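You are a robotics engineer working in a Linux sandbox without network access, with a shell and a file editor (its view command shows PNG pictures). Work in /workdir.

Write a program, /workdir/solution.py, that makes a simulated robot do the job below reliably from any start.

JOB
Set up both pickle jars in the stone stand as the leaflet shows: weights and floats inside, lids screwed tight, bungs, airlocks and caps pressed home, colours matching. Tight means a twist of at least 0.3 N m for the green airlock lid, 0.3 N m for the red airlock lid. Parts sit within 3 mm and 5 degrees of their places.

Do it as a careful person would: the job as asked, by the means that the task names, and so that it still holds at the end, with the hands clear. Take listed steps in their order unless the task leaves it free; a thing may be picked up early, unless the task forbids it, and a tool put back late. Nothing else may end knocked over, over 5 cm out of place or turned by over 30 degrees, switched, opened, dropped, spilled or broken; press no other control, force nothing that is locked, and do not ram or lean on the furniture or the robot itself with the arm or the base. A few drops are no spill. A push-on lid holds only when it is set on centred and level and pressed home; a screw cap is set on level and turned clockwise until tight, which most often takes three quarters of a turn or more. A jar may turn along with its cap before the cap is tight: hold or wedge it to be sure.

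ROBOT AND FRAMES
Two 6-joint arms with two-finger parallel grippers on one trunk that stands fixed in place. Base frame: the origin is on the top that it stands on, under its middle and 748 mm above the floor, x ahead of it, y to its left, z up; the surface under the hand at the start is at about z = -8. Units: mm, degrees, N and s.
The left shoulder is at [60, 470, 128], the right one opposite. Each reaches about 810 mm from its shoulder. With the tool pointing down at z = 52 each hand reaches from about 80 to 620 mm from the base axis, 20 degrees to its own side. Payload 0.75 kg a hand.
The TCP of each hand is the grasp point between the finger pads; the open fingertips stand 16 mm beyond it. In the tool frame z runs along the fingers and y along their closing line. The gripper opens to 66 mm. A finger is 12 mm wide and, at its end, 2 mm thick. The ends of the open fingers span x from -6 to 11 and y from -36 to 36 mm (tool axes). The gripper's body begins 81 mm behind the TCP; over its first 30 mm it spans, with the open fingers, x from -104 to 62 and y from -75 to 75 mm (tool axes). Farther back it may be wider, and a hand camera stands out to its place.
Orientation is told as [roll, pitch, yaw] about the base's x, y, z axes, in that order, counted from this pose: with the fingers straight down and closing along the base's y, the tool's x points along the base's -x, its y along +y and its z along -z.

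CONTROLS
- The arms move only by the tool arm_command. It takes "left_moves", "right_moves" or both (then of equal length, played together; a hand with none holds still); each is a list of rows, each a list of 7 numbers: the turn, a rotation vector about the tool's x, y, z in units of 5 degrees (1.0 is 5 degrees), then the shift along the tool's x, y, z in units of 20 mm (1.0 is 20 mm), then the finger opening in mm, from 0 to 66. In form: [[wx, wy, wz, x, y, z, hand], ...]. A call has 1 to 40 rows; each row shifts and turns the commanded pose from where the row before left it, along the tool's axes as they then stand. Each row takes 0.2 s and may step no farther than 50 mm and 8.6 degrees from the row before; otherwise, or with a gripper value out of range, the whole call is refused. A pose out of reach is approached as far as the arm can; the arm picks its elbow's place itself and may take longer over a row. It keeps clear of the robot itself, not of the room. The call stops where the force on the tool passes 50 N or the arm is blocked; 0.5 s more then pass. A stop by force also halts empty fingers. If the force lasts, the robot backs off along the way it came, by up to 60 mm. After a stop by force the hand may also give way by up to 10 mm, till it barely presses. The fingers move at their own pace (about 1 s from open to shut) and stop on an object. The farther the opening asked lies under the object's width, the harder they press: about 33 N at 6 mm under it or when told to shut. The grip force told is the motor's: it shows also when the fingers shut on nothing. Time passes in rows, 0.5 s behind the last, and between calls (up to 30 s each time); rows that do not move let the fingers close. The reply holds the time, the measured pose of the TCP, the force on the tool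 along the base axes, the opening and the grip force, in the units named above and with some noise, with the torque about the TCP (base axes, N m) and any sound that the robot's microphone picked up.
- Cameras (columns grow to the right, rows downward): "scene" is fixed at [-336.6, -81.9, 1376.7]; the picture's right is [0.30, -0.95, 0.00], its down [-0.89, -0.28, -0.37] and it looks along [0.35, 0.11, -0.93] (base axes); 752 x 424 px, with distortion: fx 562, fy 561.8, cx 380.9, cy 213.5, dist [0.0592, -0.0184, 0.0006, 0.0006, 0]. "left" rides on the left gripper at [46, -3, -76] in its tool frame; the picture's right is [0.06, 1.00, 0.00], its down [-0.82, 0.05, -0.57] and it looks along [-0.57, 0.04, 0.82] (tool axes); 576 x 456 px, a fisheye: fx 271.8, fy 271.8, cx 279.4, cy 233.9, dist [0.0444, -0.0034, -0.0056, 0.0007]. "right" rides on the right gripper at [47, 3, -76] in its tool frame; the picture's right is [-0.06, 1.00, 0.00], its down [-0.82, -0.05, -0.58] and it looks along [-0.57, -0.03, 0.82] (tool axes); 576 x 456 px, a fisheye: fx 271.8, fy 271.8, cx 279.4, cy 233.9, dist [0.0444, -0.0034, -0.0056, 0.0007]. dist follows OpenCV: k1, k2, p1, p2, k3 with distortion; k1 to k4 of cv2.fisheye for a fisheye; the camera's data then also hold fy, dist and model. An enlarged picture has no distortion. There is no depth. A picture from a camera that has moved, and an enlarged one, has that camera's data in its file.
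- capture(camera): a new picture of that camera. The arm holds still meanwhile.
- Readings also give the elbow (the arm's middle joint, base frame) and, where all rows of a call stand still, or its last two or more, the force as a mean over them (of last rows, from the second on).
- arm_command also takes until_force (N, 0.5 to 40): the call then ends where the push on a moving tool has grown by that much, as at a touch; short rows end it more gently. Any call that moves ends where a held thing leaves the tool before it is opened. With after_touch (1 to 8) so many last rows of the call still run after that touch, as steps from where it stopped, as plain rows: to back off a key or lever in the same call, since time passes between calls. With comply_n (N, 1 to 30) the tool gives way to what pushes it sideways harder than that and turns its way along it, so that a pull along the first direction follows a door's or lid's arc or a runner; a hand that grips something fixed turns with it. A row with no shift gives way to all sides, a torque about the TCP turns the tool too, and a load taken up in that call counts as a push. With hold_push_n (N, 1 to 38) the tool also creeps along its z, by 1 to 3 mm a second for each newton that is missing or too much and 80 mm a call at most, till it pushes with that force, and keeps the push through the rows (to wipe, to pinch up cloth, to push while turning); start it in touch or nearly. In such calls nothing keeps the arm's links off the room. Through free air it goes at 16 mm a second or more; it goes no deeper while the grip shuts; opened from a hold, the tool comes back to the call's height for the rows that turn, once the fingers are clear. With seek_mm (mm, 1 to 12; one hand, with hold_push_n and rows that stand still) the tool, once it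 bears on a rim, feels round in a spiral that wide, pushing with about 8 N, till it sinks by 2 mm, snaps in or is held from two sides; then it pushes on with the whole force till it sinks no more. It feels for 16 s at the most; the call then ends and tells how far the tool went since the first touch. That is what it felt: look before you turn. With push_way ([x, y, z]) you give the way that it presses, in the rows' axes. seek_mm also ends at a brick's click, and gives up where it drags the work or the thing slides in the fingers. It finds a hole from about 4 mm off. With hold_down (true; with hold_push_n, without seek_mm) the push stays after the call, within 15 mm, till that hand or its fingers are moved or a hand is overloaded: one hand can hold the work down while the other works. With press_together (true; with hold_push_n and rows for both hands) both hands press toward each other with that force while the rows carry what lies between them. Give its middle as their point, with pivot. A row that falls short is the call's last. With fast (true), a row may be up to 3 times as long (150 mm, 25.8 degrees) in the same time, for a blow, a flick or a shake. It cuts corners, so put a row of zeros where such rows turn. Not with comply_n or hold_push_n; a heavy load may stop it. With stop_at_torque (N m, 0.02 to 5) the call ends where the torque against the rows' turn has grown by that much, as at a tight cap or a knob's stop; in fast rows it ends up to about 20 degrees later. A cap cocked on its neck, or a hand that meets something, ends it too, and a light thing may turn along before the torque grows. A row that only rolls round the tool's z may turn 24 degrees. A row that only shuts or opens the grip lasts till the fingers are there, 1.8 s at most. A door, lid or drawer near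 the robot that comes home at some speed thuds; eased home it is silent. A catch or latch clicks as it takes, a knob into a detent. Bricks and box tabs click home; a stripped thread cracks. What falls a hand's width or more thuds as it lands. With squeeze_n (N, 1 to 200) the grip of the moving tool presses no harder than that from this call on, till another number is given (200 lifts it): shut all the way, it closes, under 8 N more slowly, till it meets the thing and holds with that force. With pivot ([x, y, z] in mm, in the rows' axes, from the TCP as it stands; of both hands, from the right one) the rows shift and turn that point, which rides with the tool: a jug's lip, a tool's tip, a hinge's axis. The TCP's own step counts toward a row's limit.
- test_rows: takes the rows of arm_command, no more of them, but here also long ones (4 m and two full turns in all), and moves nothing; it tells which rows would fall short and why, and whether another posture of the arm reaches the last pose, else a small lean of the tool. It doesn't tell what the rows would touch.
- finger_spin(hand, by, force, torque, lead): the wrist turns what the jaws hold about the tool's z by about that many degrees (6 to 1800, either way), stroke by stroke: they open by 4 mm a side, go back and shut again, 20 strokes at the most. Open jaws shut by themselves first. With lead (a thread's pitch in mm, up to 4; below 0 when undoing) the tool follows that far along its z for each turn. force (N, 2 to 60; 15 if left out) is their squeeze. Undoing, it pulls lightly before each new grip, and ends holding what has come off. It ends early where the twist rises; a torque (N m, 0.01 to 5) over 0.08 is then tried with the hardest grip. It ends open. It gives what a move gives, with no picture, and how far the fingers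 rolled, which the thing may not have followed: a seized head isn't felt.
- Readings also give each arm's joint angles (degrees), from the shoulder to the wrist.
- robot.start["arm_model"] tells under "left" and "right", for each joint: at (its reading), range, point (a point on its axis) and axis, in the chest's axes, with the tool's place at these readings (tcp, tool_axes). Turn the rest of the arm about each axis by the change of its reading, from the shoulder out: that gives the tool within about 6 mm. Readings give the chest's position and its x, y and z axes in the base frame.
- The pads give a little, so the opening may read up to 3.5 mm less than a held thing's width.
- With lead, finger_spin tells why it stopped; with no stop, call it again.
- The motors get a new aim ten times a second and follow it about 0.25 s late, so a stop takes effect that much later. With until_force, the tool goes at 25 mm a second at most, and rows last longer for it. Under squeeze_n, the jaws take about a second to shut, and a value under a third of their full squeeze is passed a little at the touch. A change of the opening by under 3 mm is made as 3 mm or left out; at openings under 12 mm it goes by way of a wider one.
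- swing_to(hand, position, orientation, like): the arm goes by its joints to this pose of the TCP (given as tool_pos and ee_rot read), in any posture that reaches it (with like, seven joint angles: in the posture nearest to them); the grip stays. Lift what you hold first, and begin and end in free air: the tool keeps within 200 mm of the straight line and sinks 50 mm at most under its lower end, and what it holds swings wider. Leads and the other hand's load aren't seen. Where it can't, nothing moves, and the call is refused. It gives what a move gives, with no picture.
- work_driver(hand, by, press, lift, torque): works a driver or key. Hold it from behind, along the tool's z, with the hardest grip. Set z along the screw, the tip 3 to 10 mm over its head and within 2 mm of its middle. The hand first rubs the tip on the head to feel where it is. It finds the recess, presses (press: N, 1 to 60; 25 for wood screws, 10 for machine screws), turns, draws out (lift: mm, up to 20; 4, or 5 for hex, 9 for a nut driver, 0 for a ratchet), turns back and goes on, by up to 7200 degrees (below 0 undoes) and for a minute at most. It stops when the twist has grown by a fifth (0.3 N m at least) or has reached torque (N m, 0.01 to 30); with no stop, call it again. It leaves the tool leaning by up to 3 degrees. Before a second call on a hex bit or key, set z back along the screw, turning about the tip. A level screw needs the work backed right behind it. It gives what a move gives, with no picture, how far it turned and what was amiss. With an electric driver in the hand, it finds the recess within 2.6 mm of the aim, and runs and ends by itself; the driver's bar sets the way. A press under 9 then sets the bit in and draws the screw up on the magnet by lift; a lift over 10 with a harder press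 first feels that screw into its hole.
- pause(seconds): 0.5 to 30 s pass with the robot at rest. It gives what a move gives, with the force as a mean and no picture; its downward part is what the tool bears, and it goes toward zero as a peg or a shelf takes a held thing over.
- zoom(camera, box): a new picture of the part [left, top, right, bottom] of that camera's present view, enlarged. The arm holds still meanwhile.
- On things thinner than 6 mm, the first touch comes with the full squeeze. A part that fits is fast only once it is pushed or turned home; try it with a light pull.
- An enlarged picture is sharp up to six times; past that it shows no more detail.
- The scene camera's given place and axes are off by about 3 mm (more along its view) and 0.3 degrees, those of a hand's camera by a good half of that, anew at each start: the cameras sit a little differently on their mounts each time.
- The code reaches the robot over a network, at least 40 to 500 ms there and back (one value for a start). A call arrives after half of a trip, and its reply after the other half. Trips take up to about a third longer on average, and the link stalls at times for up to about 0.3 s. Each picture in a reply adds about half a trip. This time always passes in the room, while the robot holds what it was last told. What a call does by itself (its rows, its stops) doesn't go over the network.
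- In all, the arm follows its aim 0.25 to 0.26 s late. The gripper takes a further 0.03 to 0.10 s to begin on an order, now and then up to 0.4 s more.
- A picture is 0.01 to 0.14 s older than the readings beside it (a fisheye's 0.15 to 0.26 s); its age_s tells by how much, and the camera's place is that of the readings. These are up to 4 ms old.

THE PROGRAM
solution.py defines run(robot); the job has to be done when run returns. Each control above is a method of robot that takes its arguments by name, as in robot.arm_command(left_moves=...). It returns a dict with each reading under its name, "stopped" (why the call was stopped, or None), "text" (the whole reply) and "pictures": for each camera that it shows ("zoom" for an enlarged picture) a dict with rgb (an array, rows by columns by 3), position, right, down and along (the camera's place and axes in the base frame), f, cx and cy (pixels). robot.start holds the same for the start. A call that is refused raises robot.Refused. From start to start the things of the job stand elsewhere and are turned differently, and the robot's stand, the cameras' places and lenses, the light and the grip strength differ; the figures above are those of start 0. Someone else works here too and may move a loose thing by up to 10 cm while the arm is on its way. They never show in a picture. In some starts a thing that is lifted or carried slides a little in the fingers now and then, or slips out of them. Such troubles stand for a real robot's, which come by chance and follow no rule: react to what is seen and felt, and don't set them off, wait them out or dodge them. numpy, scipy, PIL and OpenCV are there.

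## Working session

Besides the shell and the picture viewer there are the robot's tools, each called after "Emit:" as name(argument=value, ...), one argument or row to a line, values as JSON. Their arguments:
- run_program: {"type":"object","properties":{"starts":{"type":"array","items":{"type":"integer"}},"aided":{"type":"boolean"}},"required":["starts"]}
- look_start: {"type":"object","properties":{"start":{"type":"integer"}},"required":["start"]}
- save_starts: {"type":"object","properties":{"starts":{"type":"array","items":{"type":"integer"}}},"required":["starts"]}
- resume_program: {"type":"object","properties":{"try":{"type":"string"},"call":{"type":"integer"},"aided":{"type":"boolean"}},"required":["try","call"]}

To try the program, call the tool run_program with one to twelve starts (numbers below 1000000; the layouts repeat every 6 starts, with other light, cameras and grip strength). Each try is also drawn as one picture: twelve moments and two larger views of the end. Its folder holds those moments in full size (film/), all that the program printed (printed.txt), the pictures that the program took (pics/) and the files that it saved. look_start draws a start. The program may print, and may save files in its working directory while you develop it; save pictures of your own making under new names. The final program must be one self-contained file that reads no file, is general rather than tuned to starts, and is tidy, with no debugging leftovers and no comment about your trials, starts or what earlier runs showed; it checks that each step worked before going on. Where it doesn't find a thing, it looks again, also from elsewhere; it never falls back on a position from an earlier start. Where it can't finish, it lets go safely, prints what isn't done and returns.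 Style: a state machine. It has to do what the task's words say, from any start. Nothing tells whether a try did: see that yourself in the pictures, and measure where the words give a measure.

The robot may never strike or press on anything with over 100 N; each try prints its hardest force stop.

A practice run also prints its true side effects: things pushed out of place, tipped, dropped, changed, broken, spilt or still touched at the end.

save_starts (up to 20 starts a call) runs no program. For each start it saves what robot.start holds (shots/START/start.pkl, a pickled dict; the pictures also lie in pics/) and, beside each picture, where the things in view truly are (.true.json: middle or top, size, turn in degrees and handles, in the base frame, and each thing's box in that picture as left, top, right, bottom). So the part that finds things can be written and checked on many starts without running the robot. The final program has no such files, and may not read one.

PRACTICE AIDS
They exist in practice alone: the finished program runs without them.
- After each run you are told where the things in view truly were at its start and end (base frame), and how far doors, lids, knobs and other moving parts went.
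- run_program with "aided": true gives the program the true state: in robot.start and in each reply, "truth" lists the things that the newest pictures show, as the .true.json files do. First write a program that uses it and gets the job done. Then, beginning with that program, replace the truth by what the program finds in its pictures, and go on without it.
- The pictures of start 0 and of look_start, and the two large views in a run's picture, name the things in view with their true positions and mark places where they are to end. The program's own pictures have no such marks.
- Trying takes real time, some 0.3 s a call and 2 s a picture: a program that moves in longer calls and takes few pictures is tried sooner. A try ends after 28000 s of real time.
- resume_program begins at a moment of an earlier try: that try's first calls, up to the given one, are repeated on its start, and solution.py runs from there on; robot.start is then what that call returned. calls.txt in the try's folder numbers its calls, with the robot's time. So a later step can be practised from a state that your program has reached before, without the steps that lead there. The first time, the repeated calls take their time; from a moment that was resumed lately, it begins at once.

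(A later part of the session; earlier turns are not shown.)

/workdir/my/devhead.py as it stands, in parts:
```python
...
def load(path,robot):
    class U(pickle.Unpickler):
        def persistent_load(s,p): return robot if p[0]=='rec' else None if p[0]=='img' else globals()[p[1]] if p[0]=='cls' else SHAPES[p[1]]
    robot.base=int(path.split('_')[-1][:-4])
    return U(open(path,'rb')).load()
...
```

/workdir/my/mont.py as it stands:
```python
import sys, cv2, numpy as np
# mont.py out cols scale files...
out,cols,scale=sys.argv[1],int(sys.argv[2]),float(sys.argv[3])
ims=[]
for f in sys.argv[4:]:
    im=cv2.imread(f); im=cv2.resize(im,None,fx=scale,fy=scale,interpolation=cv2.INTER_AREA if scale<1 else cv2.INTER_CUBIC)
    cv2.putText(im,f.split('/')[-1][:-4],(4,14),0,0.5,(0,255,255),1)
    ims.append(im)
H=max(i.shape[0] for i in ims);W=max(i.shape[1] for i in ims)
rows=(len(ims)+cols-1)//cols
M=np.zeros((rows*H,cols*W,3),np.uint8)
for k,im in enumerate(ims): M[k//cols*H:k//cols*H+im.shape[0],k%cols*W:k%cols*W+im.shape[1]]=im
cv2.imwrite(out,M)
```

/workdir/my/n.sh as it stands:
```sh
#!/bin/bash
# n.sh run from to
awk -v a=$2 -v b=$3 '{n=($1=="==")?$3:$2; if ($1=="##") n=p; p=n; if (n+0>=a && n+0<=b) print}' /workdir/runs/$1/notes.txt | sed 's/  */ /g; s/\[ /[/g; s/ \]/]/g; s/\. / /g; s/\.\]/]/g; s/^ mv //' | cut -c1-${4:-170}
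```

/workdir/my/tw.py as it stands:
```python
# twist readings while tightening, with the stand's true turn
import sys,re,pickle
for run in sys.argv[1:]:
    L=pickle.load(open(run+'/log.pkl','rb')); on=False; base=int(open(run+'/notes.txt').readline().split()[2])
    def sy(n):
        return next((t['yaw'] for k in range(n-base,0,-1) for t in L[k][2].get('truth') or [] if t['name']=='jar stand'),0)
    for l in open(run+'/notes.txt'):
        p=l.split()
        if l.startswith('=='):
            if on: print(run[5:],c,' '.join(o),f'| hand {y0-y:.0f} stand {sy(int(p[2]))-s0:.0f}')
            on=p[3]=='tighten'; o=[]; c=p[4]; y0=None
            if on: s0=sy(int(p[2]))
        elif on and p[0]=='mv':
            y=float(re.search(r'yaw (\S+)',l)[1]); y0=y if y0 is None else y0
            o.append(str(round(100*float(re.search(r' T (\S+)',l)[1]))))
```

Emit:
run_program(
  starts=[22,26,27,28,29,30,31,32],
  aided=true,
)

```text
start 22: the program ran to its end; ended at 781 s after 541 calls; force stops 0; side effects: none; picture: runs/023_start22/film.png
truly, at the start (base frame, mm): jar stand middle [168.0, -22.0, 13.0], turned -82.0 degrees; green tomato jar middle [194.0, 178.0, 72.0], turned -85.0 degrees; pickle weight middle [190.0, 288.0, 19.0], turned -85.0 degrees; airlock float middle [0.0, 220.0, 23.0], turned -85.0 degrees; red pepper jar middle [191.0, -202.0, 72.0], turned -92.0 degrees; pickle weight middle [193.0, -312.0, 19.0], turned -92.0 degrees; airlock float middle [0.0, -254.0, 23.0], turned -92.0 degrees; green airlock lid middle [99.0, 170.0, 17.0], turned -85.0 degrees; green bung middle [20.0, 158.0, 16.0], turned -85.0 degrees; green airlock middle [100.0, 285.0, 44.0], turned -85.0 degrees; green airlock cap middle [10.0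, 284.0, 12.0], turned -85.0 degrees; red airlock lid middle [97.0, -199.0, 17.0], turned -92.0 degrees; red bung middle [17.0, -191.0, 16.0], turned -92.0 degrees; red airlock middle [103.0, -314.0, 44.0], turned -92.0 degrees; red airlock cap middle [13.0, -317.0, 12.0], turned -92.0 degrees; pickling leaflet middle [381.0, -1.0, 129.0], turned -91.0 degrees
truly, at the end (base frame, mm): jar stand middle [168.0, -22.0, 13.0], turned -83.0 degrees; green tomato jar middle [161.0, 30.0, 74.0], turned -83.0 degrees; pickle weight middle [160.0, 30.0, 123.0], turned -49.0 degrees; red pepper jar middle [175.0, -74.0, 74.0], turned -84.0 degrees; pickle weight middle [175.0, -73.0, 123.0], turned -59.0 degrees; green airlock lid middle [161.0, 30.0, 137.0], turned -39.0 degrees; green bung middle [161.0, 30.0, 151.0], turned -89.0 degrees; green airlock middle [161.0, 30.0, 179.0], turned -81.0 degrees; green airlock cap middle [161.0, 30.0, 213.0], turned -83.0 degrees; red airlock lid middle [175.0, -74.0, 137.0], turned 67.0 degrees; red bung middle [175.0, -74.0, 151.0], turned -92.0 degrees; red airlock middle [175.0, -74.0, 179.0], turned -96.0 degrees; red airlock cap middle [175.0, -74.0, 213.0], turned -94.0 degrees; pepper board middle [100.0, -254.0, 11.0], turned -92.0 degrees; tomato board middle [100.0, 226.0, 11.0], turned -85.0 degrees; checked towel middle [325.0, -611.0, 18.0], its own corners [[297.0, -605.0, -3.0], [416.0, -550.0, -3.0], [431.0, -639.0, -3.0], [188.0, -719.0, -3.0]], 23% lying open
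green weight: the hand was stopped on its way
Both jars are set up.

start 26: the program ran to its end; ended at 391 s after 273 calls; force stops 0; side effects: none; picture: runs/023_start26/film.png
truly, at the start (base frame, mm): jar stand middle [164.0, 13.0, 10.0], turned -69.0 degrees; green tomato jar middle [236.0, 210.0, 69.0], turned -91.0 degrees; pickle weight middle [243.0, 320.0, 16.0], turned -91.0 degrees; airlock float middle [47.0, 270.0, 20.0], turned -91.0 degrees; red pepper jar middle [211.0, -168.0, 69.0], turned -94.0 degrees; pickle weight middle [208.0, -278.0, 16.0], turned -94.0 degrees; airlock float middle [17.0, -211.0, 20.0], turned -94.0 degrees; green airlock lid middle [141.0, 211.0, 14.0], turned -91.0 degrees; green bung middle [61.0, 207.0, 14.0], turned -91.0 degrees; green airlock middle [153.0, 326.0, 42.0], turned -91.0 degrees; green airlock cap middle [63.0, 333.0, 9.0], turned -91.0 degrees; red airlock lid middle [117.0, -160.0, 14.0], turned -94.0 degrees; red bung middle [37.0, -149.0, 14.0], turned -94.0 degrees; red airlock middle [118.0, -276.0, 42.0], turned -94.0 degrees; red airlock cap middle [27.0, -275.0, 9.0], turned -94.0 degrees; pickling leaflet middle [412.0, 0.0, 126.0], turned -99.0 degrees
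truly, at the end (base frame, mm): jar stand middle [164.0, 13.0, 10.0], turned -69.0 degrees; green tomato jar middle [236.0, 210.0, 69.0], turned -91.0 degrees; pickle weight middle [243.0, 320.0, 16.0], turned -91.0 degrees; airlock float middle [47.0, 270.0, 20.0], turned -91.0 degrees; red pepper jar middle [211.0, -168.0, 69.0], turned -94.0 degrees; pickle weight middle [208.0, -278.0, 16.0], turned -94.0 degrees; airlock float middle [17.0, -211.0, 20.0], turned -94.0 degrees; green airlock lid middle [141.0, 211.0, 14.0], turned -91.0 degrees; green bung middle [61.0, 207.0, 14.0], turned -91.0 degrees; green airlock middle [153.0, 326.0, 42.0], turned -91.0 degrees; green airlock cap middle [63.0, 333.0, 9.0], turned -91.0 degrees; red airlock lid middle [117.0, -160.0, 14.0], turned -94.0 degrees; red bung middle [37.0, -149.0, 14.0], turned -94.0 degrees; red airlock middle [118.0, -276.0, 42.0], turned -94.0 degrees; red airlock cap middle [27.0, -275.0, 9.0], turned -94.0 degrees; tomato board middle [147.0, 266.0, 8.0], turned -91.0 degrees
red jar: it is not to be seen standing upright
red jar: it is not to be seen standing upright
red jar: it is not to be seen standing upright
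red jar: it is not to be seen standing upright
red jar: it is not to be seen standing upright
red jar: it is not to be seen standing upright
jar: it is not to be seen standing upright
jar: it is not to be seen standing upright
jar: it is not to be seen standing upright
jar: it is not to be seen standing upright
jar: it is not to be seen standing upright
jar: it is not to be seen standing upright
Not done: red jar, red weight, red lid, red bung, red airlock, red float, red cap, jar, weight, lid, bung, airlock, float, cap

start 27: the program ran to its end; ended at 942 s after 529 calls; force stops 0; side effects: none; picture: runs/023_start27/film.png
truly, at the start (base frame, mm): jar stand middle [223.0, -15.0, 11.0], turned -93.0 degrees; green tomato jar middle [262.0, 217.0, 70.0], turned -86.0 degrees; pickle weight middle [259.0, 327.0, 17.0], turned -86.0 degrees; airlock float middle [69.0, 261.0, 21.0], turned -86.0 degrees; red pepper jar middle [215.0, -189.0, 70.0], turned -88.0 degrees; pickle weight middle [224.0, -299.0, 17.0], turned -88.0 degrees; airlock float middle [27.0, -255.0, 21.0], turned -88.0 degrees; green airlock lid middle [168.0, 210.0, 15.0], turned -86.0 degrees; green airlock middle [169.0, 325.0, 43.0], turned -86.0 degrees; green airlock cap middle [79.0, 325.0, 10.0], turned -86.0 degrees; red airlock lid middle [120.0, -193.0, 15.0], turned -88.0 degrees; red bung middle [40.0, -191.0, 15.0], turned -88.0 degrees; red airlock middle [135.0, -307.0, 43.0], turned -88.0 degrees; red airlock cap middle [45.0, -317.0, 10.0], turned -88.0 degrees; pickling leaflet middle [438.0, -36.0, 127.0], turned -101.0 degrees; tomato board middle [169.0, 265.0, 9.0], turned -86.0 degrees
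truly, at the end (base frame, mm): jar stand middle [223.0, -15.0, 11.0], turned -93.0 degrees; green tomato jar middle [226.0, 37.0, 72.0], turned -95.0 degrees; red pepper jar middle [219.0, -67.0, 72.0], turned -95.0 degrees; pickle weight middle [220.0, -67.0, 121.0], turned -149.0 degrees; green airlock lid middle [226.0, 37.0, 136.0], turned -25.0 degrees; green bung middle [226.0, 37.0, 149.0], turned -88.0 degrees; green airlock middle [226.0, 37.0, 177.0], turned -86.0 degrees; green airlock cap middle [226.0, 37.0, 211.0], turned -87.0 degrees; red airlock lid middle [219.0, -67.0, 136.0], turned 65.0 degrees; red bung middle [219.0, -67.0, 149.0], turned -91.0 degrees; red airlock middle [219.0, -67.0, 177.0], turned -90.0 degrees; red airlock cap middle [219.0, -67.0, 211.0], turned -92.0 degrees; tomato board middle [168.0, 266.0, 9.0], turned -86.0 degrees; pepper board middle [127.0, -248.0, 9.0], turned -88.0 degrees; checked towel middle [304.0, -599.0, 16.0], its own corners [[277.0, -590.0, -5.0], [401.0, -549.0, -5.0], [406.0, -639.0, -5.0], [156.0, -691.0, -5.0]], 23% lying open; pickling leaflet middle [438.0, -36.0, 127.0], turned -101.0 degrees
Both jars are set up.

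start 28: the program ran to its end; ended at 779 s after 537 calls; force stops 0; side effects: none; picture: runs/023_start28/film.png
truly, at the start (base frame, mm): jar stand middle [168.0, -22.0, 13.0], turned -82.0 degrees; green tomato jar middle [194.0, 178.0, 72.0], turned -85.0 degrees; pickle weight middle [190.0, 288.0, 19.0], turned -85.0 degrees; airlock float middle [0.0, 220.0, 23.0], turned -85.0 degrees; red pepper jar middle [192.0, -202.0, 72.0], turned -92.0 degrees; pickle weight middle [193.0, -312.0, 19.0], turned -92.0 degrees; airlock float middle [0.0, -254.0, 23.0], turned -92.0 degrees; green airlock lid middle [99.0, 170.0, 17.0], turned -85.0 degrees; green bung middle [20.0, 158.0, 16.0], turned -85.0 degrees; green airlock middle [100.0, 285.0, 44.0], turned -85.0 degrees; green airlock cap middle [9.0, 284.0, 12.0], turned -85.0 degrees; red airlock lid middle [97.0, -199.0, 17.0], turned -92.0 degrees; red bung middle [17.0, -191.0, 16.0], turned -92.0 degrees; red airlock middle [103.0, -314.0, 44.0], turned -92.0 degrees; red airlock cap middle [13.0, -317.0, 12.0], turned -92.0 degrees; pickling leaflet middle [381.0, -1.0, 129.0], turned -91.0 degrees
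truly, at the end (base frame, mm): jar stand middle [168.0, -22.0, 13.0], turned -83.0 degrees; green tomato jar middle [161.0, 30.0, 74.0], turned -84.0 degrees; pickle weight middle [162.0, 30.0, 123.0], turned -128.0 degrees; red pepper jar middle [174.0, -73.0, 74.0], turned -84.0 degrees; pickle weight middle [173.0, -72.0, 123.0], turned -60.0 degrees; green airlock lid middle [161.0, 30.0, 137.0], turned -37.0 degrees; green bung middle [161.0, 30.0, 151.0], turned -91.0 degrees; green airlock middle [161.0, 30.0, 179.0], turned -82.0 degrees; green airlock cap middle [161.0, 30.0, 213.0], turned -89.0 degrees; red airlock lid middle [174.0, -73.0, 137.0], turned 88.0 degrees; red bung middle [174.0, -73.0, 151.0], turned -93.0 degrees; red airlock middle [174.0, -73.0, 179.0], turned -94.0 degrees; red airlock cap middle [174.0, -73.0, 213.0], turned -97.0 degrees; pepper board middle [100.0, -254.0, 11.0], turned -92.0 degrees; tomato board middle [100.0, 225.0, 11.0], turned -85.0 degrees; checked towel middle [325.0, -611.0, 18.0], its own corners [[297.0, -605.0, -3.0], [416.0, -550.0, -3.0], [431.0, -639.0, -3.0], [188.0, -719.0, -3.0]], 23% lying open
red cap: it is not where it was
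Both jars are set up.

start 29: the program ran to its end; ended at 1051 s after 520 calls; force stops 0; side effects: none; picture: runs/023_start29/film.png
truly, at the start (base frame, mm): jar stand middle [130.0, -1.0, 11.0], turned -101.0 degrees; green tomato jar middle [227.0, 190.0, 70.0], turned -89.0 degrees; pickle weight middle [231.0, 300.0, 17.0], turned -89.0 degrees; airlock float middle [37.0, 245.0, 21.0], turned -89.0 degrees; red pepper jar middle [210.0, -191.0, 70.0], turned -100.0 degrees; pickle weight middle [197.0, -300.0, 17.0], turned -100.0 degrees; airlock float middle [13.0, -216.0, 21.0], turned -100.0 degrees; green airlock lid middle [133.0, 188.0, 15.0], turned -89.0 degrees; green bung middle [53.0, 182.0, 15.0], turned -89.0 degrees; green airlock middle [141.0, 304.0, 43.0], turned -89.0 degrees; green airlock cap middle [51.0, 308.0, 10.0], turned -89.0 degrees; red airlock lid middle [116.0, -175.0, 15.0], turned -100.0 degrees; red bung middle [38.0, -157.0, 15.0], turned -100.0 degrees; red airlock middle [107.0, -290.0, 43.0], turned -100.0 degrees; red airlock cap middle [17.0, -281.0, 10.0], turned -100.0 degrees; pickling leaflet middle [432.0, -45.0, 127.0], turned -94.0 degrees
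truly, at the end (base frame, mm): jar stand middle [130.0, -2.0, 11.0], turned -101.0 degrees; green tomato jar middle [140.0, 49.0, 72.0], turned -103.0 degrees; pickle weight middle [141.0, 48.0, 121.0], turned -127.0 degrees; red pepper jar middle [120.0, -53.0, 72.0], turned -103.0 degrees; pickle weight middle [121.0, -52.0, 121.0], turned -148.0 degrees; airlock float middle [121.0, -53.0, 191.0], turned -103.0 degrees; green airlock lid middle [140.0, 49.0, 135.0], turned -32.0 degrees; green bung middle [140.0, 49.0, 149.0], turned -112.0 degrees; green airlock middle [140.0, 49.0, 177.0], turned -90.0 degrees; green airlock cap middle [140.0, 49.0, 211.0], turned -91.0 degrees; red airlock lid middle [120.0, -53.0, 135.0], turned 88.0 degrees; red bung middle [120.0, -53.0, 149.0], turned -164.0 degrees; red airlock middle [120.0, -53.0, 177.0], turned -100.0 degrees; red airlock cap middle [120.0, -53.0, 211.0], turned -103.0 degrees; tomato board middle [136.0, 244.0, 9.0], turned -89.0 degrees; pepper board middle [112.0, -231.0, 9.0], turned -99.0 degrees
red lid: it is not where it was
Both jars are set up.

start 30: the program ran to its end; ended at 673 s after 385 calls; force stops 0; side effects: green bung is still touched; picture: runs/023_start30/film.png
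truly, at the start (base frame, mm): jar stand middle [149.0, 8.0, 9.0], turned -71.0 degrees; green tomato jar middle [254.0, 225.0, 68.0], turned -84.0 degrees; pickle weight middle [248.0, 335.0, 15.0], turned -84.0 degrees; airlock float middle [59.0, 264.0, 19.0], turned -84.0 degrees; red pepper jar middle [267.0, -188.0, 68.0], turned -94.0 degrees; pickle weight middle [264.0, -298.0, 15.0], turned -94.0 degrees; airlock float middle [74.0, -232.0, 19.0], turned -94.0 degrees; green airlock lid middle [159.0, 216.0, 13.0], turned -84.0 degrees; green bung middle [80.0, 203.0, 13.0], turned -84.0 degrees; green airlock middle [158.0, 331.0, 41.0], turned -84.0 degrees; green airlock cap middle [68.0, 329.0, 8.0], turned -84.0 degrees; red airlock lid middle [173.0, -181.0, 13.0], turned -94.0 degrees; red bung middle [93.0, -170.0, 13.0], turned -94.0 degrees; red airlock middle [174.0, -296.0, 41.0], turned -94.0 degrees; red airlock cap middle [84.0, -296.0, 8.0], turned -94.0 degrees; pickling leaflet middle [452.0, 32.0, 125.0], turned -86.0 degrees
truly, at the end (base frame, mm): jar stand middle [163.0, 13.0, 9.0], turned -90.0 degrees; green tomato jar middle [163.0, 65.0, 70.0], turned -91.0 degrees; pickle weight middle [162.0, 64.0, 119.0], turned -145.0 degrees; airlock float middle [59.0, 264.0, 19.0], turned -84.0 degrees; red pepper jar middle [164.0, -39.0, 70.0], turned -92.0 degrees; pickle weight middle [165.0, -38.0, 119.0], turned -107.0 degrees; airlock float middle [74.0, -232.0, 19.0], turned -94.0 degrees; green airlock lid middle [163.0, 65.0, 134.0], turned -176.0 degrees; green bung middle [179.0, 331.0, 182.0], turned -103.0 degrees; green airlock middle [158.0, 331.0, 41.0], turned -84.0 degrees; green airlock cap middle [68.0, 329.0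, 8.0], turned -84.0 degrees; red airlock lid middle [164.0, -39.0, 134.0], turned -164.0 degrees; red bung middle [93.0, -170.0, 13.0], turned -94.0 degrees; red airlock middle [174.0, -296.0, 41.0], turned -94.0 degrees; red airlock cap middle [84.0, -296.0, 8.0], turned -94.0 degrees; tomato board middle [159.0, 271.0, 7.0], turned -84.0 degrees
red weight: it is not where it was
red lid: it does not sit in its place
red lid: it is not to be seen standing upright
red lid: it is not to be seen standing upright
red lid: it is not to be seen standing upright
red lid: it is not to be seen standing upright
red lid: it is not to be seen standing upright
                  ~~~~~~~~~~~^^^^^^^
  File "solution.py", line 1114, in advance
    return state()
  File "solution.py", line 1363, in find_stand
    self.look_round(helper, lookouts[:4], [self.stand])
    ~~~~~~~~~~~~~~~^^^^^^^^^^^^^^^^^^^^^^^^^^^^^^^^^^^^
  File "solution.py", line 1152, in look_round
    seen = self.world.observe(view, thing, slack)
  File "solution.py", line 1598, in observe
    f=w.match(v,t)[2] if t in want else None; r=obs(w,v,t,slack)
                                                ~~~^^^^^^^^^^^^^
  File "solution.py", line 691, in observe
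    pose_of, rows, fit = self.match(view, thing)
                         ~~~~~~~~~~^^^^^^^^^^^^^
  File "solution.py", line 674, in match
    rows = slopes(pose_of, self.belief.x,
                  np.concatenate([part.indices for part in (view.arm.linkage, *thing.stack)]))
  File "solution.py", line 87, in slopes
    back = inverse(pose_of(x))
                   ~~~~~~~^^^
  File "solution.py", line 644, in in_camera
    return inverse(self.camera(view, x)) @ thing.at(x)
                                           ~~~~~~~~^^^
  File "solution.py", line 592, in at
    return self.base.at(x) @ pose if self.base else pose
           ~~~~~~~~~~~~^^^
  File "solution.py", line 591, in at
    pose = self.anchor @ nudge(x[self.indices])
           ~~~~~~~~~~~~^~~~~~~~~~~~~~~~~~~~~~~~
ValueError: matmul: Input operand 0 does not have enough dimensions (has 0, gufunc core with signature (n?,k),(k,m?)->(n?,m?) requires 1)

start 31: the program ran to its end; ended at 889 s after 588 calls; force stops 0; side effects: none; picture: runs/023_start31/film.png
truly, at the start (base frame, mm): jar stand middle [158.0, -9.0, 13.0], turned -68.0 degrees; green tomato jar middle [217.0, 181.0, 72.0], turned -87.0 degrees; pickle weight middle [215.0, 291.0, 19.0], turned -87.0 degrees; airlock float middle [24.0, 228.0, 23.0], turned -87.0 degrees; red pepper jar middle [281.0, -193.0, 72.0], turned -86.0 degrees; pickle weight middle [293.0, -302.0, 19.0], turned -86.0 degrees; airlock float middle [95.0, -263.0, 23.0], turned -86.0 degrees; green airlock lid middle [122.0, 175.0, 17.0], turned -87.0 degrees; green bung middle [42.0, 166.0, 16.0], turned -87.0 degrees; green airlock middle [125.0, 291.0, 44.0], turned -87.0 degrees; green airlock cap middle [35.0, 291.0, 12.0],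 turned -87.0 degrees; red airlock lid middle [186.0, -199.0, 17.0], turned -86.0 degrees; red bung middle [106.0, -199.0, 16.0], turned -86.0 degrees; red airlock middle [203.0, -313.0, 44.0], turned -86.0 degrees; red airlock cap middle [114.0, -325.0, 12.0], turned -86.0 degrees; pickling leaflet middle [430.0, -45.0, 128.0], turned -84.0 degrees
truly, at the end (base frame, mm): jar stand middle [158.0, -10.0, 13.0], turned -68.0 degrees; green tomato jar middle [139.0, 39.0, 74.0], turned -70.0 degrees; pickle weight middle [138.0, 40.0, 123.0], turned -123.0 degrees; red pepper jar middle [177.0, -58.0, 74.0], turned -68.0 degrees; pickle weight middle [177.0, -58.0, 123.0], turned -51.0 degrees; airlock float middle [177.0, -58.0, 193.0], turned -82.0 degrees; green airlock lid middle [139.0, 39.0, 137.0], turned 174.0 degrees; green bung middle [139.0, 39.0, 151.0], turned -61.0 degrees; green airlock middle [139.0, 39.0, 179.0], turned -85.0 degrees; green airlock cap middle [139.0, 39.0, 213.0], turned -86.0 degrees; red airlock lid middle [177.0, -58.0, 137.0], turned -147.0 degrees; red bung middle [177.0, -58.0, 151.0], turned -62.0 degrees; red airlock middle [177.0, -58.0, 179.0], turned -83.0 degrees; red airlock cap middle [177.0, -58.0, 213.0], turned -85.0 degrees; pepper board middle [196.0, -252.0, 11.0], turned -86.0 degrees; tomato board middle [124.0, 231.0, 11.0], turned -87.0 degrees
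red cap: it is not where it was
Both jars are set up.

start 32: the program ran to its end; ended at 412 s after 273 calls; force stops 0; side effects: none; picture: runs/023_start32/film.png
truly, at the start (base frame, mm): jar stand middle [164.0, 13.0, 10.0], turned -69.0 degrees; green tomato jar middle [236.0, 210.0, 69.0], turned -91.0 degrees; pickle weight middle [242.0, 320.0, 16.0], turned -91.0 degrees; airlock float middle [47.0, 270.0, 20.0], turned -91.0 degrees; red pepper jar middle [211.0, -168.0, 69.0], turned -94.0 degrees; pickle weight middle [208.0, -278.0, 16.0], turned -94.0 degrees; airlock float middle [17.0, -211.0, 20.0], turned -94.0 degrees; green airlock lid middle [141.0, 211.0, 14.0], turned -91.0 degrees; green bung middle [61.0, 207.0, 14.0], turned -91.0 degrees; green airlock middle [153.0, 326.0, 42.0], turned -91.0 degrees; green airlock cap middle [63.0, 333.0, 9.0], turned -91.0 degrees; red airlock lid middle [117.0, -160.0, 14.0], turned -94.0 degrees; red bung middle [37.0, -149.0, 14.0], turned -94.0 degrees; red airlock middle [118.0, -276.0, 42.0], turned -94.0 degrees; red airlock cap middle [28.0, -275.0, 9.0], turned -94.0 degrees; pickling leaflet middle [412.0, 0.0, 126.0], turned -99.0 degrees
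truly, at the end (base frame, mm): jar stand middle [164.0, 13.0, 10.0], turned -69.0 degrees; green tomato jar middle [236.0, 210.0, 69.0], turned -91.0 degrees; pickle weight middle [242.0, 320.0, 16.0], turned -91.0 degrees; airlock float middle [47.0, 270.0, 20.0], turned -91.0 degrees; red pepper jar middle [211.0, -168.0, 69.0], turned -94.0 degrees; pickle weight middle [208.0, -278.0, 16.0], turned -94.0 degrees; airlock float middle [17.0, -211.0, 20.0], turned -94.0 degrees; green airlock lid middle [141.0, 211.0, 14.0], turned -91.0 degrees; green bung middle [61.0, 207.0, 14.0], turned -91.0 degrees; green airlock middle [153.0, 326.0, 42.0], turned -91.0 degrees; green airlock cap middle [63.0, 333.0, 9.0], turned -91.0 degrees; red airlock lid middle [117.0, -160.0, 14.0], turned -94.0 degrees; red bung middle [37.0, -149.0, 14.0], turned -94.0 degrees; red airlock middle [118.0, -276.0, 42.0], turned -94.0 degrees; red airlock cap middle [28.0, -275.0, 9.0], turned -94.0 degrees; tomato board middle [147.0, 266.0, 8.0], turned -91.0 degrees
red jar: it is not to be seen standing upright
red jar: it is not to be seen standing upright
red jar: it is not to be seen standing upright
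red jar: it is not to be seen standing upright
red jar: it is not to be seen standing upright
red jar: it is not to be seen standing upright
jar: it is not to be seen standing upright
jar: it is not to be seen standing upright
jar: it is not to be seen standing upright
jar: it is not to be seen standing upright
jar: it is not to be seen standing upright
jar: it is not to be seen standing upright
Not done: red jar, red weight, red lid, red bung, red airlock, red float, red cap, jar, weight, lid, bung, airlock, float, cap
```

```bash
cd /workdir; python3 my/sum.py runs/023_start{22,27,28,29,30,31} | cut -c1-600; python3 my/tw.py runs/023_start*; grep -h "stopped\|reach" runs/023_start*/notes.txt | cut -c1-200; cd runs; python3 ../my/mont.py /tmp/m.png 3 0.7 $(ls 023_start26/pics/*zoom.png | head -3)
```

```text
023_start22 {'snap': 6} Fmax 31  truth ok | red jar [ 0.2 -0.6 1.9] t0.3 ; turned 546 twist 0.55; turned 546 twist 0.46 | 360 bung:N airlock:T 0.83/0.96 s1.4; 370 bung:N airlock:T 0.81/0.96 s0.5; 400 bung:N airlock:T 0.90/0.93 s0.7; 408 bung:N airlock:T 0.83/0.93 s0.3 | setbacks ['96']
023_start27 {'snap': 6} Fmax 35  truth ok | turned 543 twist 0.55; turned 544 twist 0.48 | 340 bung:N airlock:T 0.88/0.98 s0.7; 348 bung:N airlock:T 0.89/0.97 s0.9; 376 bung:N airlock:T 0.89/0.93 s0.7; 381 bung:N airlock:T 0.91/0.93 s0.7 | setbacks []
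023_start28 {'snap': 6} Fmax 34  truth ok | red jar [0.3 0.1 1.9] t0.3 ; red weight [ 1.5 1.8 -0.5] t0.2 ; turned 543 twist 0.61; turned 544 twist 0.53 | 333 bung:N airlock:T 0.88/0.92 s1.0; 346 bung:N airlock:T 0.86/0.92 s0.7; 379 bung:N airlock:T 0.90/0.98 s1.2; 475 airlock:N cap:T 0.88/0.95 s0.5 | setbacks ['492']
023_start29 {'snap': 6} Fmax 30  truth ok | turned 544 twist 0.51; turned 545 twist 0.59 | 198 lid:F 0.06/1.00 s1.7 c0.0; 346 bung:N airlock:T 0.87/0.96 s1.1; 352 bung:N airlock:T 0.73/0.96 s1.4; 375 bung:N airlock:T 0.87/0.94 s1.0 | setbacks ['198']
023_start30 {} Fmax 21  TRUTH-BAD floatL [59.0, 264.0, 19.0] t0; floatR [74.0, -232.0, 19.0] t0; bungL [179.0, 331.0, 182.0] t7; airlockL [158.0, 331.0, 41.0] t0; capL [68.0, 329.0, 8.0] t0; bungR [93.0, -170.0, 13.0] t0; airlockR [174.0, -296.0, 41.0] t0; capR [84.0, -296.0, 8.0] t0 | turned 545 twist 0.53 | 77 stand:T 0.87/0.22 s1.1 jar:F 0.42/0.90 s1.0 c0.9; 113 weight:F 0.13/1.00 s1.4 c1.0; 380 lid:F 0.07/0.98 s1.0 c0.4 bung:T 0.67/0.66 s1.5; 382 lid:F 0.08/0.66 s0.6 c0.5 bung:T 0.56/0.64 s1.1 | setbacks ['113', '270', '289', '308', '327', '346', '365']
023_start31 {'snap': 6} Fmax 31  truth ok | green weight [ 2.4 -0.1 -0.6] t0.3 ; turned 545 twist 0.48; turned 600 twist 0.49; red bung [ 1. -1.6 1. ] t0.1  | 392 bung:N airlock:T 0.80/0.97 s1.5; 399 bung:N airlock:T 0.86/0.94 s1.2; 429 bung:N airlock:T 0.89/0.93 s1.0; 436 bung:N airlock:T 0.90/0.93 s0.4 | setbacks ['548']
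023_start22 green 5 5 10 24 23 26 30 31 36 35 38 37 40 34 38 42 68 14 | hand 47 stand -1
023_start22 red 5 10 9 22 27 22 30 31 32 35 34 37 29 31 62 21 | hand 46 stand 0
023_start27 green 1 5 10 23 21 26 24 29 29 29 35 37 35 30 37 73 7 | hand 44 stand 0
023_start27 red 7 6 10 29 22 29 29 33 41 34 40 38 42 38 38 58 12 | hand 45 stand 0
023_start28 green 1 6 17 21 23 26 29 30 31 34 36 36 40 36 41 37 85 15 | hand 42 stand 0
023_start28 red 4 -1 11 22 23 28 29 31 34 33 35 36 36 71 9 | hand 44 stand -1
023_start29 green 6 3 12 25 28 34 35 38 35 38 48 39 41 38 63 15 | hand 44 stand 0
023_start29 red 5 -2 0 2 2 2 9 16 23 22 31 28 34 32 35 33 32 33 47 71 8 | hand -33 stand 0
023_start30 green 5 -3 -4 -3 5 12 22 29 29 29 32 33 32 36 36 45 61 15 | hand -36 stand -2
023_start30 red 4 9 9 24 24 26 29 26 33 30 33 37 39 37 36 42 40 50 56 52 57 57 62 53 55 54 52 57 34 51 54 19 | hand 68 stand -17
023_start31 green 5 4 16 17 22 26 28 29 32 33 36 31 36 35 38 59 23 | hand 46 stand 0
023_start31 red 4 0 0 -3 3 -2 9 7 9 7 10 6 4 7 -3 -5 2 3 -6 -2 -1 0 3 -6 7 6 6 7 6 7 8 6 4 0 3 -1 -2 6 8 8 13 31 30 35 35 37 36 36 37 34 65 19 | hand -16 stand 0
    mv 96 l 16 [189.5 287.3 173.8] yaw -50 F [-1.  0. -1.] T 0.00 op 0.0 [185. 287.  19. -94.   0.]  stopped in row 5 (left hand): the held thing left the tool; the comman
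    mv 271 r 8 [247.6 -90.3 346.7] yaw 90 F [ -5. -12. -11.] T -0.02 op 66.0   out of reach
    mv 243 r 40 sock [ -0.5   2.  120.8] tilt 0.7 yaw -32 F [-1. -2. -1.] T -0.07 op 56.6 [178. -58. 139.  18.   0.]  stopped in row 31 (right hand): the torque grew by the amount asked; t
    mv 258 r 0 [183.5 -59.7 145. ] yaw -42 F [-0. -2. -1.] T -0.03 op 66.0 [177. -58. 138. -68.   0.]  out of reach
    mv 271 r 8 [246.4 -91.  345.6] yaw 90 F [-2. -7. -4.] T -0.03 op 65.9   out of reach
```

View /tmp/m.png

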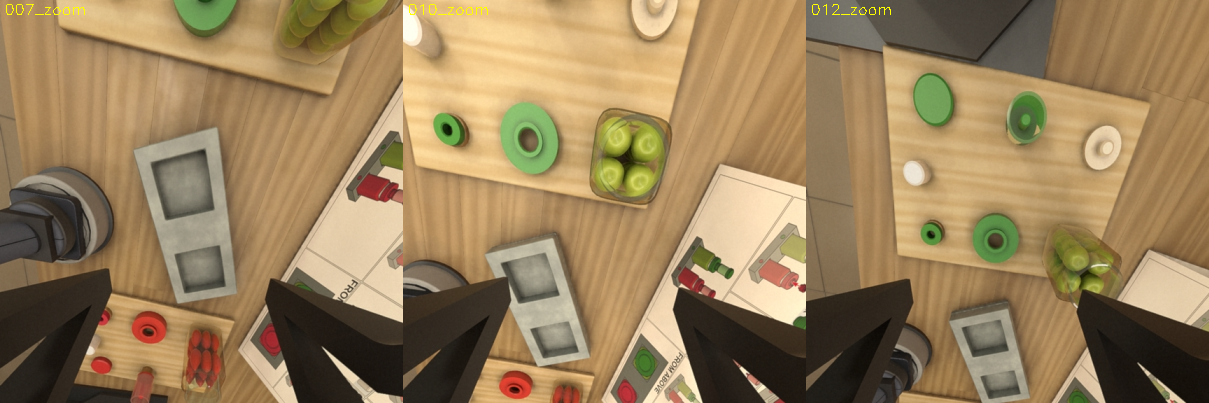

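```bash
cd /workdir && my/n.sh 023_start31 228 266 135 | awk 'NR<22 || NR>29'; my/n.sh 023_start22 90 98 135; python3 - <<'E'
import pickle
L=pickle.load(open('/workdir/runs/023_start31/log.pkl','rb'))
for i in (243,257,258): print(i,L[i][2]['right_joint angles'],[l for l in L[i][2]['text'].split('\n') if 'reach' in l or 'stopped' in l])
E
```

```text
 look 228 jar:T 0.85/0.76 s1.8 lid:T 0.78/0.95 s0.6
229 r 5 sock [0.5 -0.4 144.1] tilt 0.4 yaw 130 F [3 12 3] T 0.02 op 56.4 [177 -59 162 33 0] 
 look 230 jar:T 0.80/0.37 s1.2 lid:T 0.75/0.97 s0.6
== call 230 insert red lid t 370.0
231 r 2 sock [-0.2 -1.3 137.9] tilt 0.4 yaw 129 F [4 12 2] T 0.03 op 56.4 [177 -59 157 33 0] 
232 r 2 sock [-0.9 0.3 136] tilt 0.4 yaw 129 F [-2 -10 -4] T 0.00 op 56.4 [176 -58 155 33 0] 
233 r 2 sock [-0.7 1.1 135.9] tilt 0.3 yaw 129 F [-3 -10 -3] T 0.01 op 56.4 [176 -57 155 33 0] 
234 r 1 sock [-0 -0.4 136.1] tilt 0.2 yaw 129 F [2 9 -1] T 0.00 op 56.4 [177 -59 155 32 0] 
235 r 2 sock [1.4 -0.8 130.9] tilt 0.3 yaw 129 F [-0 -3 5] T 0.03 op 56.4 [178 -59 150 32 0] 
236 r 2 sock [0.7 0.1 124.4] tilt 0.2 yaw 129 F [-0 1 6] T -0.01 op 56.4 [178 -58 143 33 0] 
 look 237 jar:T 0.82/0.37 s1.9 lid:T 0.72/0.97 s0.3
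== call 237 fasten red lid t 378.0
== call 237 screw red lid t 378.0
239 r 40 sock [-0.4 1.9 121.9] tilt 0.3 yaw -85 F [2 10 4] T 0.04 op 56.4 [177 -58 141 179 0] 
240 r 0 [181.8 -60.3 148.3] yaw -85 F [-0 -2 -1] T -0.05 op 66.0 [177 -58 141 179 0] 
241 r 38 [180.9 -58.5 148.1] yaw 130 F [3 8 1] T -0.01 op 66.0 [177 -58 141 179 0] 
242 r 0 [181 -58.4 148.3] yaw 130 F [3 10 -1] T -0.03 op 56.6 [177 -58 141 179 0] 
243 r 40 sock [-0.5 2 120.8] tilt 0.7 yaw -32 F [-1 -2 -1] T -0.07 op 56.6 [178 -58 139 18 0] stopped in row 31 (right hand): the torqu
== call 243 tighten red lid t 409.4
244 r 3 sock [-1 2 120.5] tilt 0.5 yaw -41 F [2 10 12] T 0.04 op 56.6 [177 -58 139 8 0] 
245 r 0 [182.2 -58.8 146.2] yaw -41 F [-1 -2 -1] T 0.00 op 66.0 [177 -58 139 8 0] 
254 r 3 sock [-0.4 1.9 120.5] tilt 0.1 yaw -13 F [3 10 18] T 0.10 op 56.4 [177 -57 139 -40 1] 
255 r 3 sock [-0.7 1.3 120.3] tilt 0.4 yaw -23 F [1 3 15] T 0.06 op 56.4 [177 -58 138 -50 0] 
256 r 3 sock [-0.3 1.4 120.3] tilt 0.3 yaw -32 F [1 8 17] T 0.04 op 56.4 [178 -57 138 -59 0] 
257 r 3 sock [-0.1 1.4 120.1] tilt 0.1 yaw -42 F [2 10 17] T 0.07 op 56.4 [178 -57 138 -69 0] 
258 r 0 [183.5 -59.7 145] yaw -42 F [-0 -2 -1] T -0.03 op 66.0 [177 -58 138 -68 0] out of reach
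259 r 14 [184.5 -64.1 130.9] yaw 35 F [-2 -8 -2] T -0.05 op 66.0 [177 -59 139 -10 0] 
260 r 3 [183.2 -63.7 129.9] yaw 35 F [-2 -8 -1] T 0.02 op 66.0 [177 -59 139 -10 0] 
261 r 3 [181.9 -61.8 130.5] yaw 35 F [-2 -8 -2] T 0.03 op 66.0 [177 -59 139 -10 0] 
262 r 3 [181.6 -62.1 137.7] yaw 35 F [-0 0 -5] T -0.06 op 66.0 [177 -59 139 -10 0] 
263 r 2 [182.3 -62 134.5] yaw 35 F [-2 -9 -3] T -0.02 op 66.0 [177 -59 139 -10 0] 
264 r 3 [183.8 -62.2 135.5] yaw 35 F [-1 -4 -2] T -0.01 op 66.0 [177 -59 139 -10 0] 
265 r 3 [182.4 -60.9 138.1] yaw 35 F [-3 -10 -3] T 0.00 op 66.0 [177 -59 139 -10 0] 
266 r 2 [181.7 -60.7 141.4] yaw 35 F [1 3 -3] T 0.03 op 66.0 [177 -59 139 -10 0] 
90 l 2 [189.2 286.7 36.1] yaw -50 F [4 -6 -2] T -0.03 op 24.8 [190 288 19 -85 0] 
91 l 2 [186.1 286.9 34] yaw -51 F [1 0 2] T -0.04 op 24.8 [190 288 19 -85 0] 
92 l 3 [188.4 286.7 35] yaw -50 F [-3 4 -1] T 0.00 op 24.8 [190 288 19 -85 0] 
93 l 0 [188.6 286.7 35] yaw -50 F [-3 2 1] T -0.02 op 12.8 [190 288 19 -85 0] 
94 l 4 [188.8 286.7 70] yaw -50 F [0 -0 -8] T 0.01 op 12.8 [191 288 54 -85 0] 
== call 94 bring green weight t 139.2
96 l 16 [189.5 287.3 173.8] yaw -50 F [-1 0 -1] T 0.00 op 0.0 [185 287 19 -94 0] stopped in row 5 (left hand): the held thing left the 
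## SETBACK 96
== call 96 recover green weight t 141.4
97 l 4 [189.8 286.3 216.1] yaw -50 F [1 -0 -6] T -0.02 op 25.0 [185 287 19 -94 0] 
== call 97 search green weight t 143.0
243 [73.3, 14.6, 0.0, 86.3, 1.4, 79.3, 103.3] ['stopped in row 31 (right hand): the torque grew by the amount asked; the commanded pose is now the measured one']
257 [73.0, 14.8, 0.0, 86.4, 1.8, 79.5, 113.3] []
258 [73.0, 14.8, 0.0, 86.4, 1.9, 79.5, 113.2] ["right hand out of reach, approached as far as the arm can: row 1 (row 1: the arm can't take that pose from this posture; short by 0.0 mm and 3.0 degrees)"]
```

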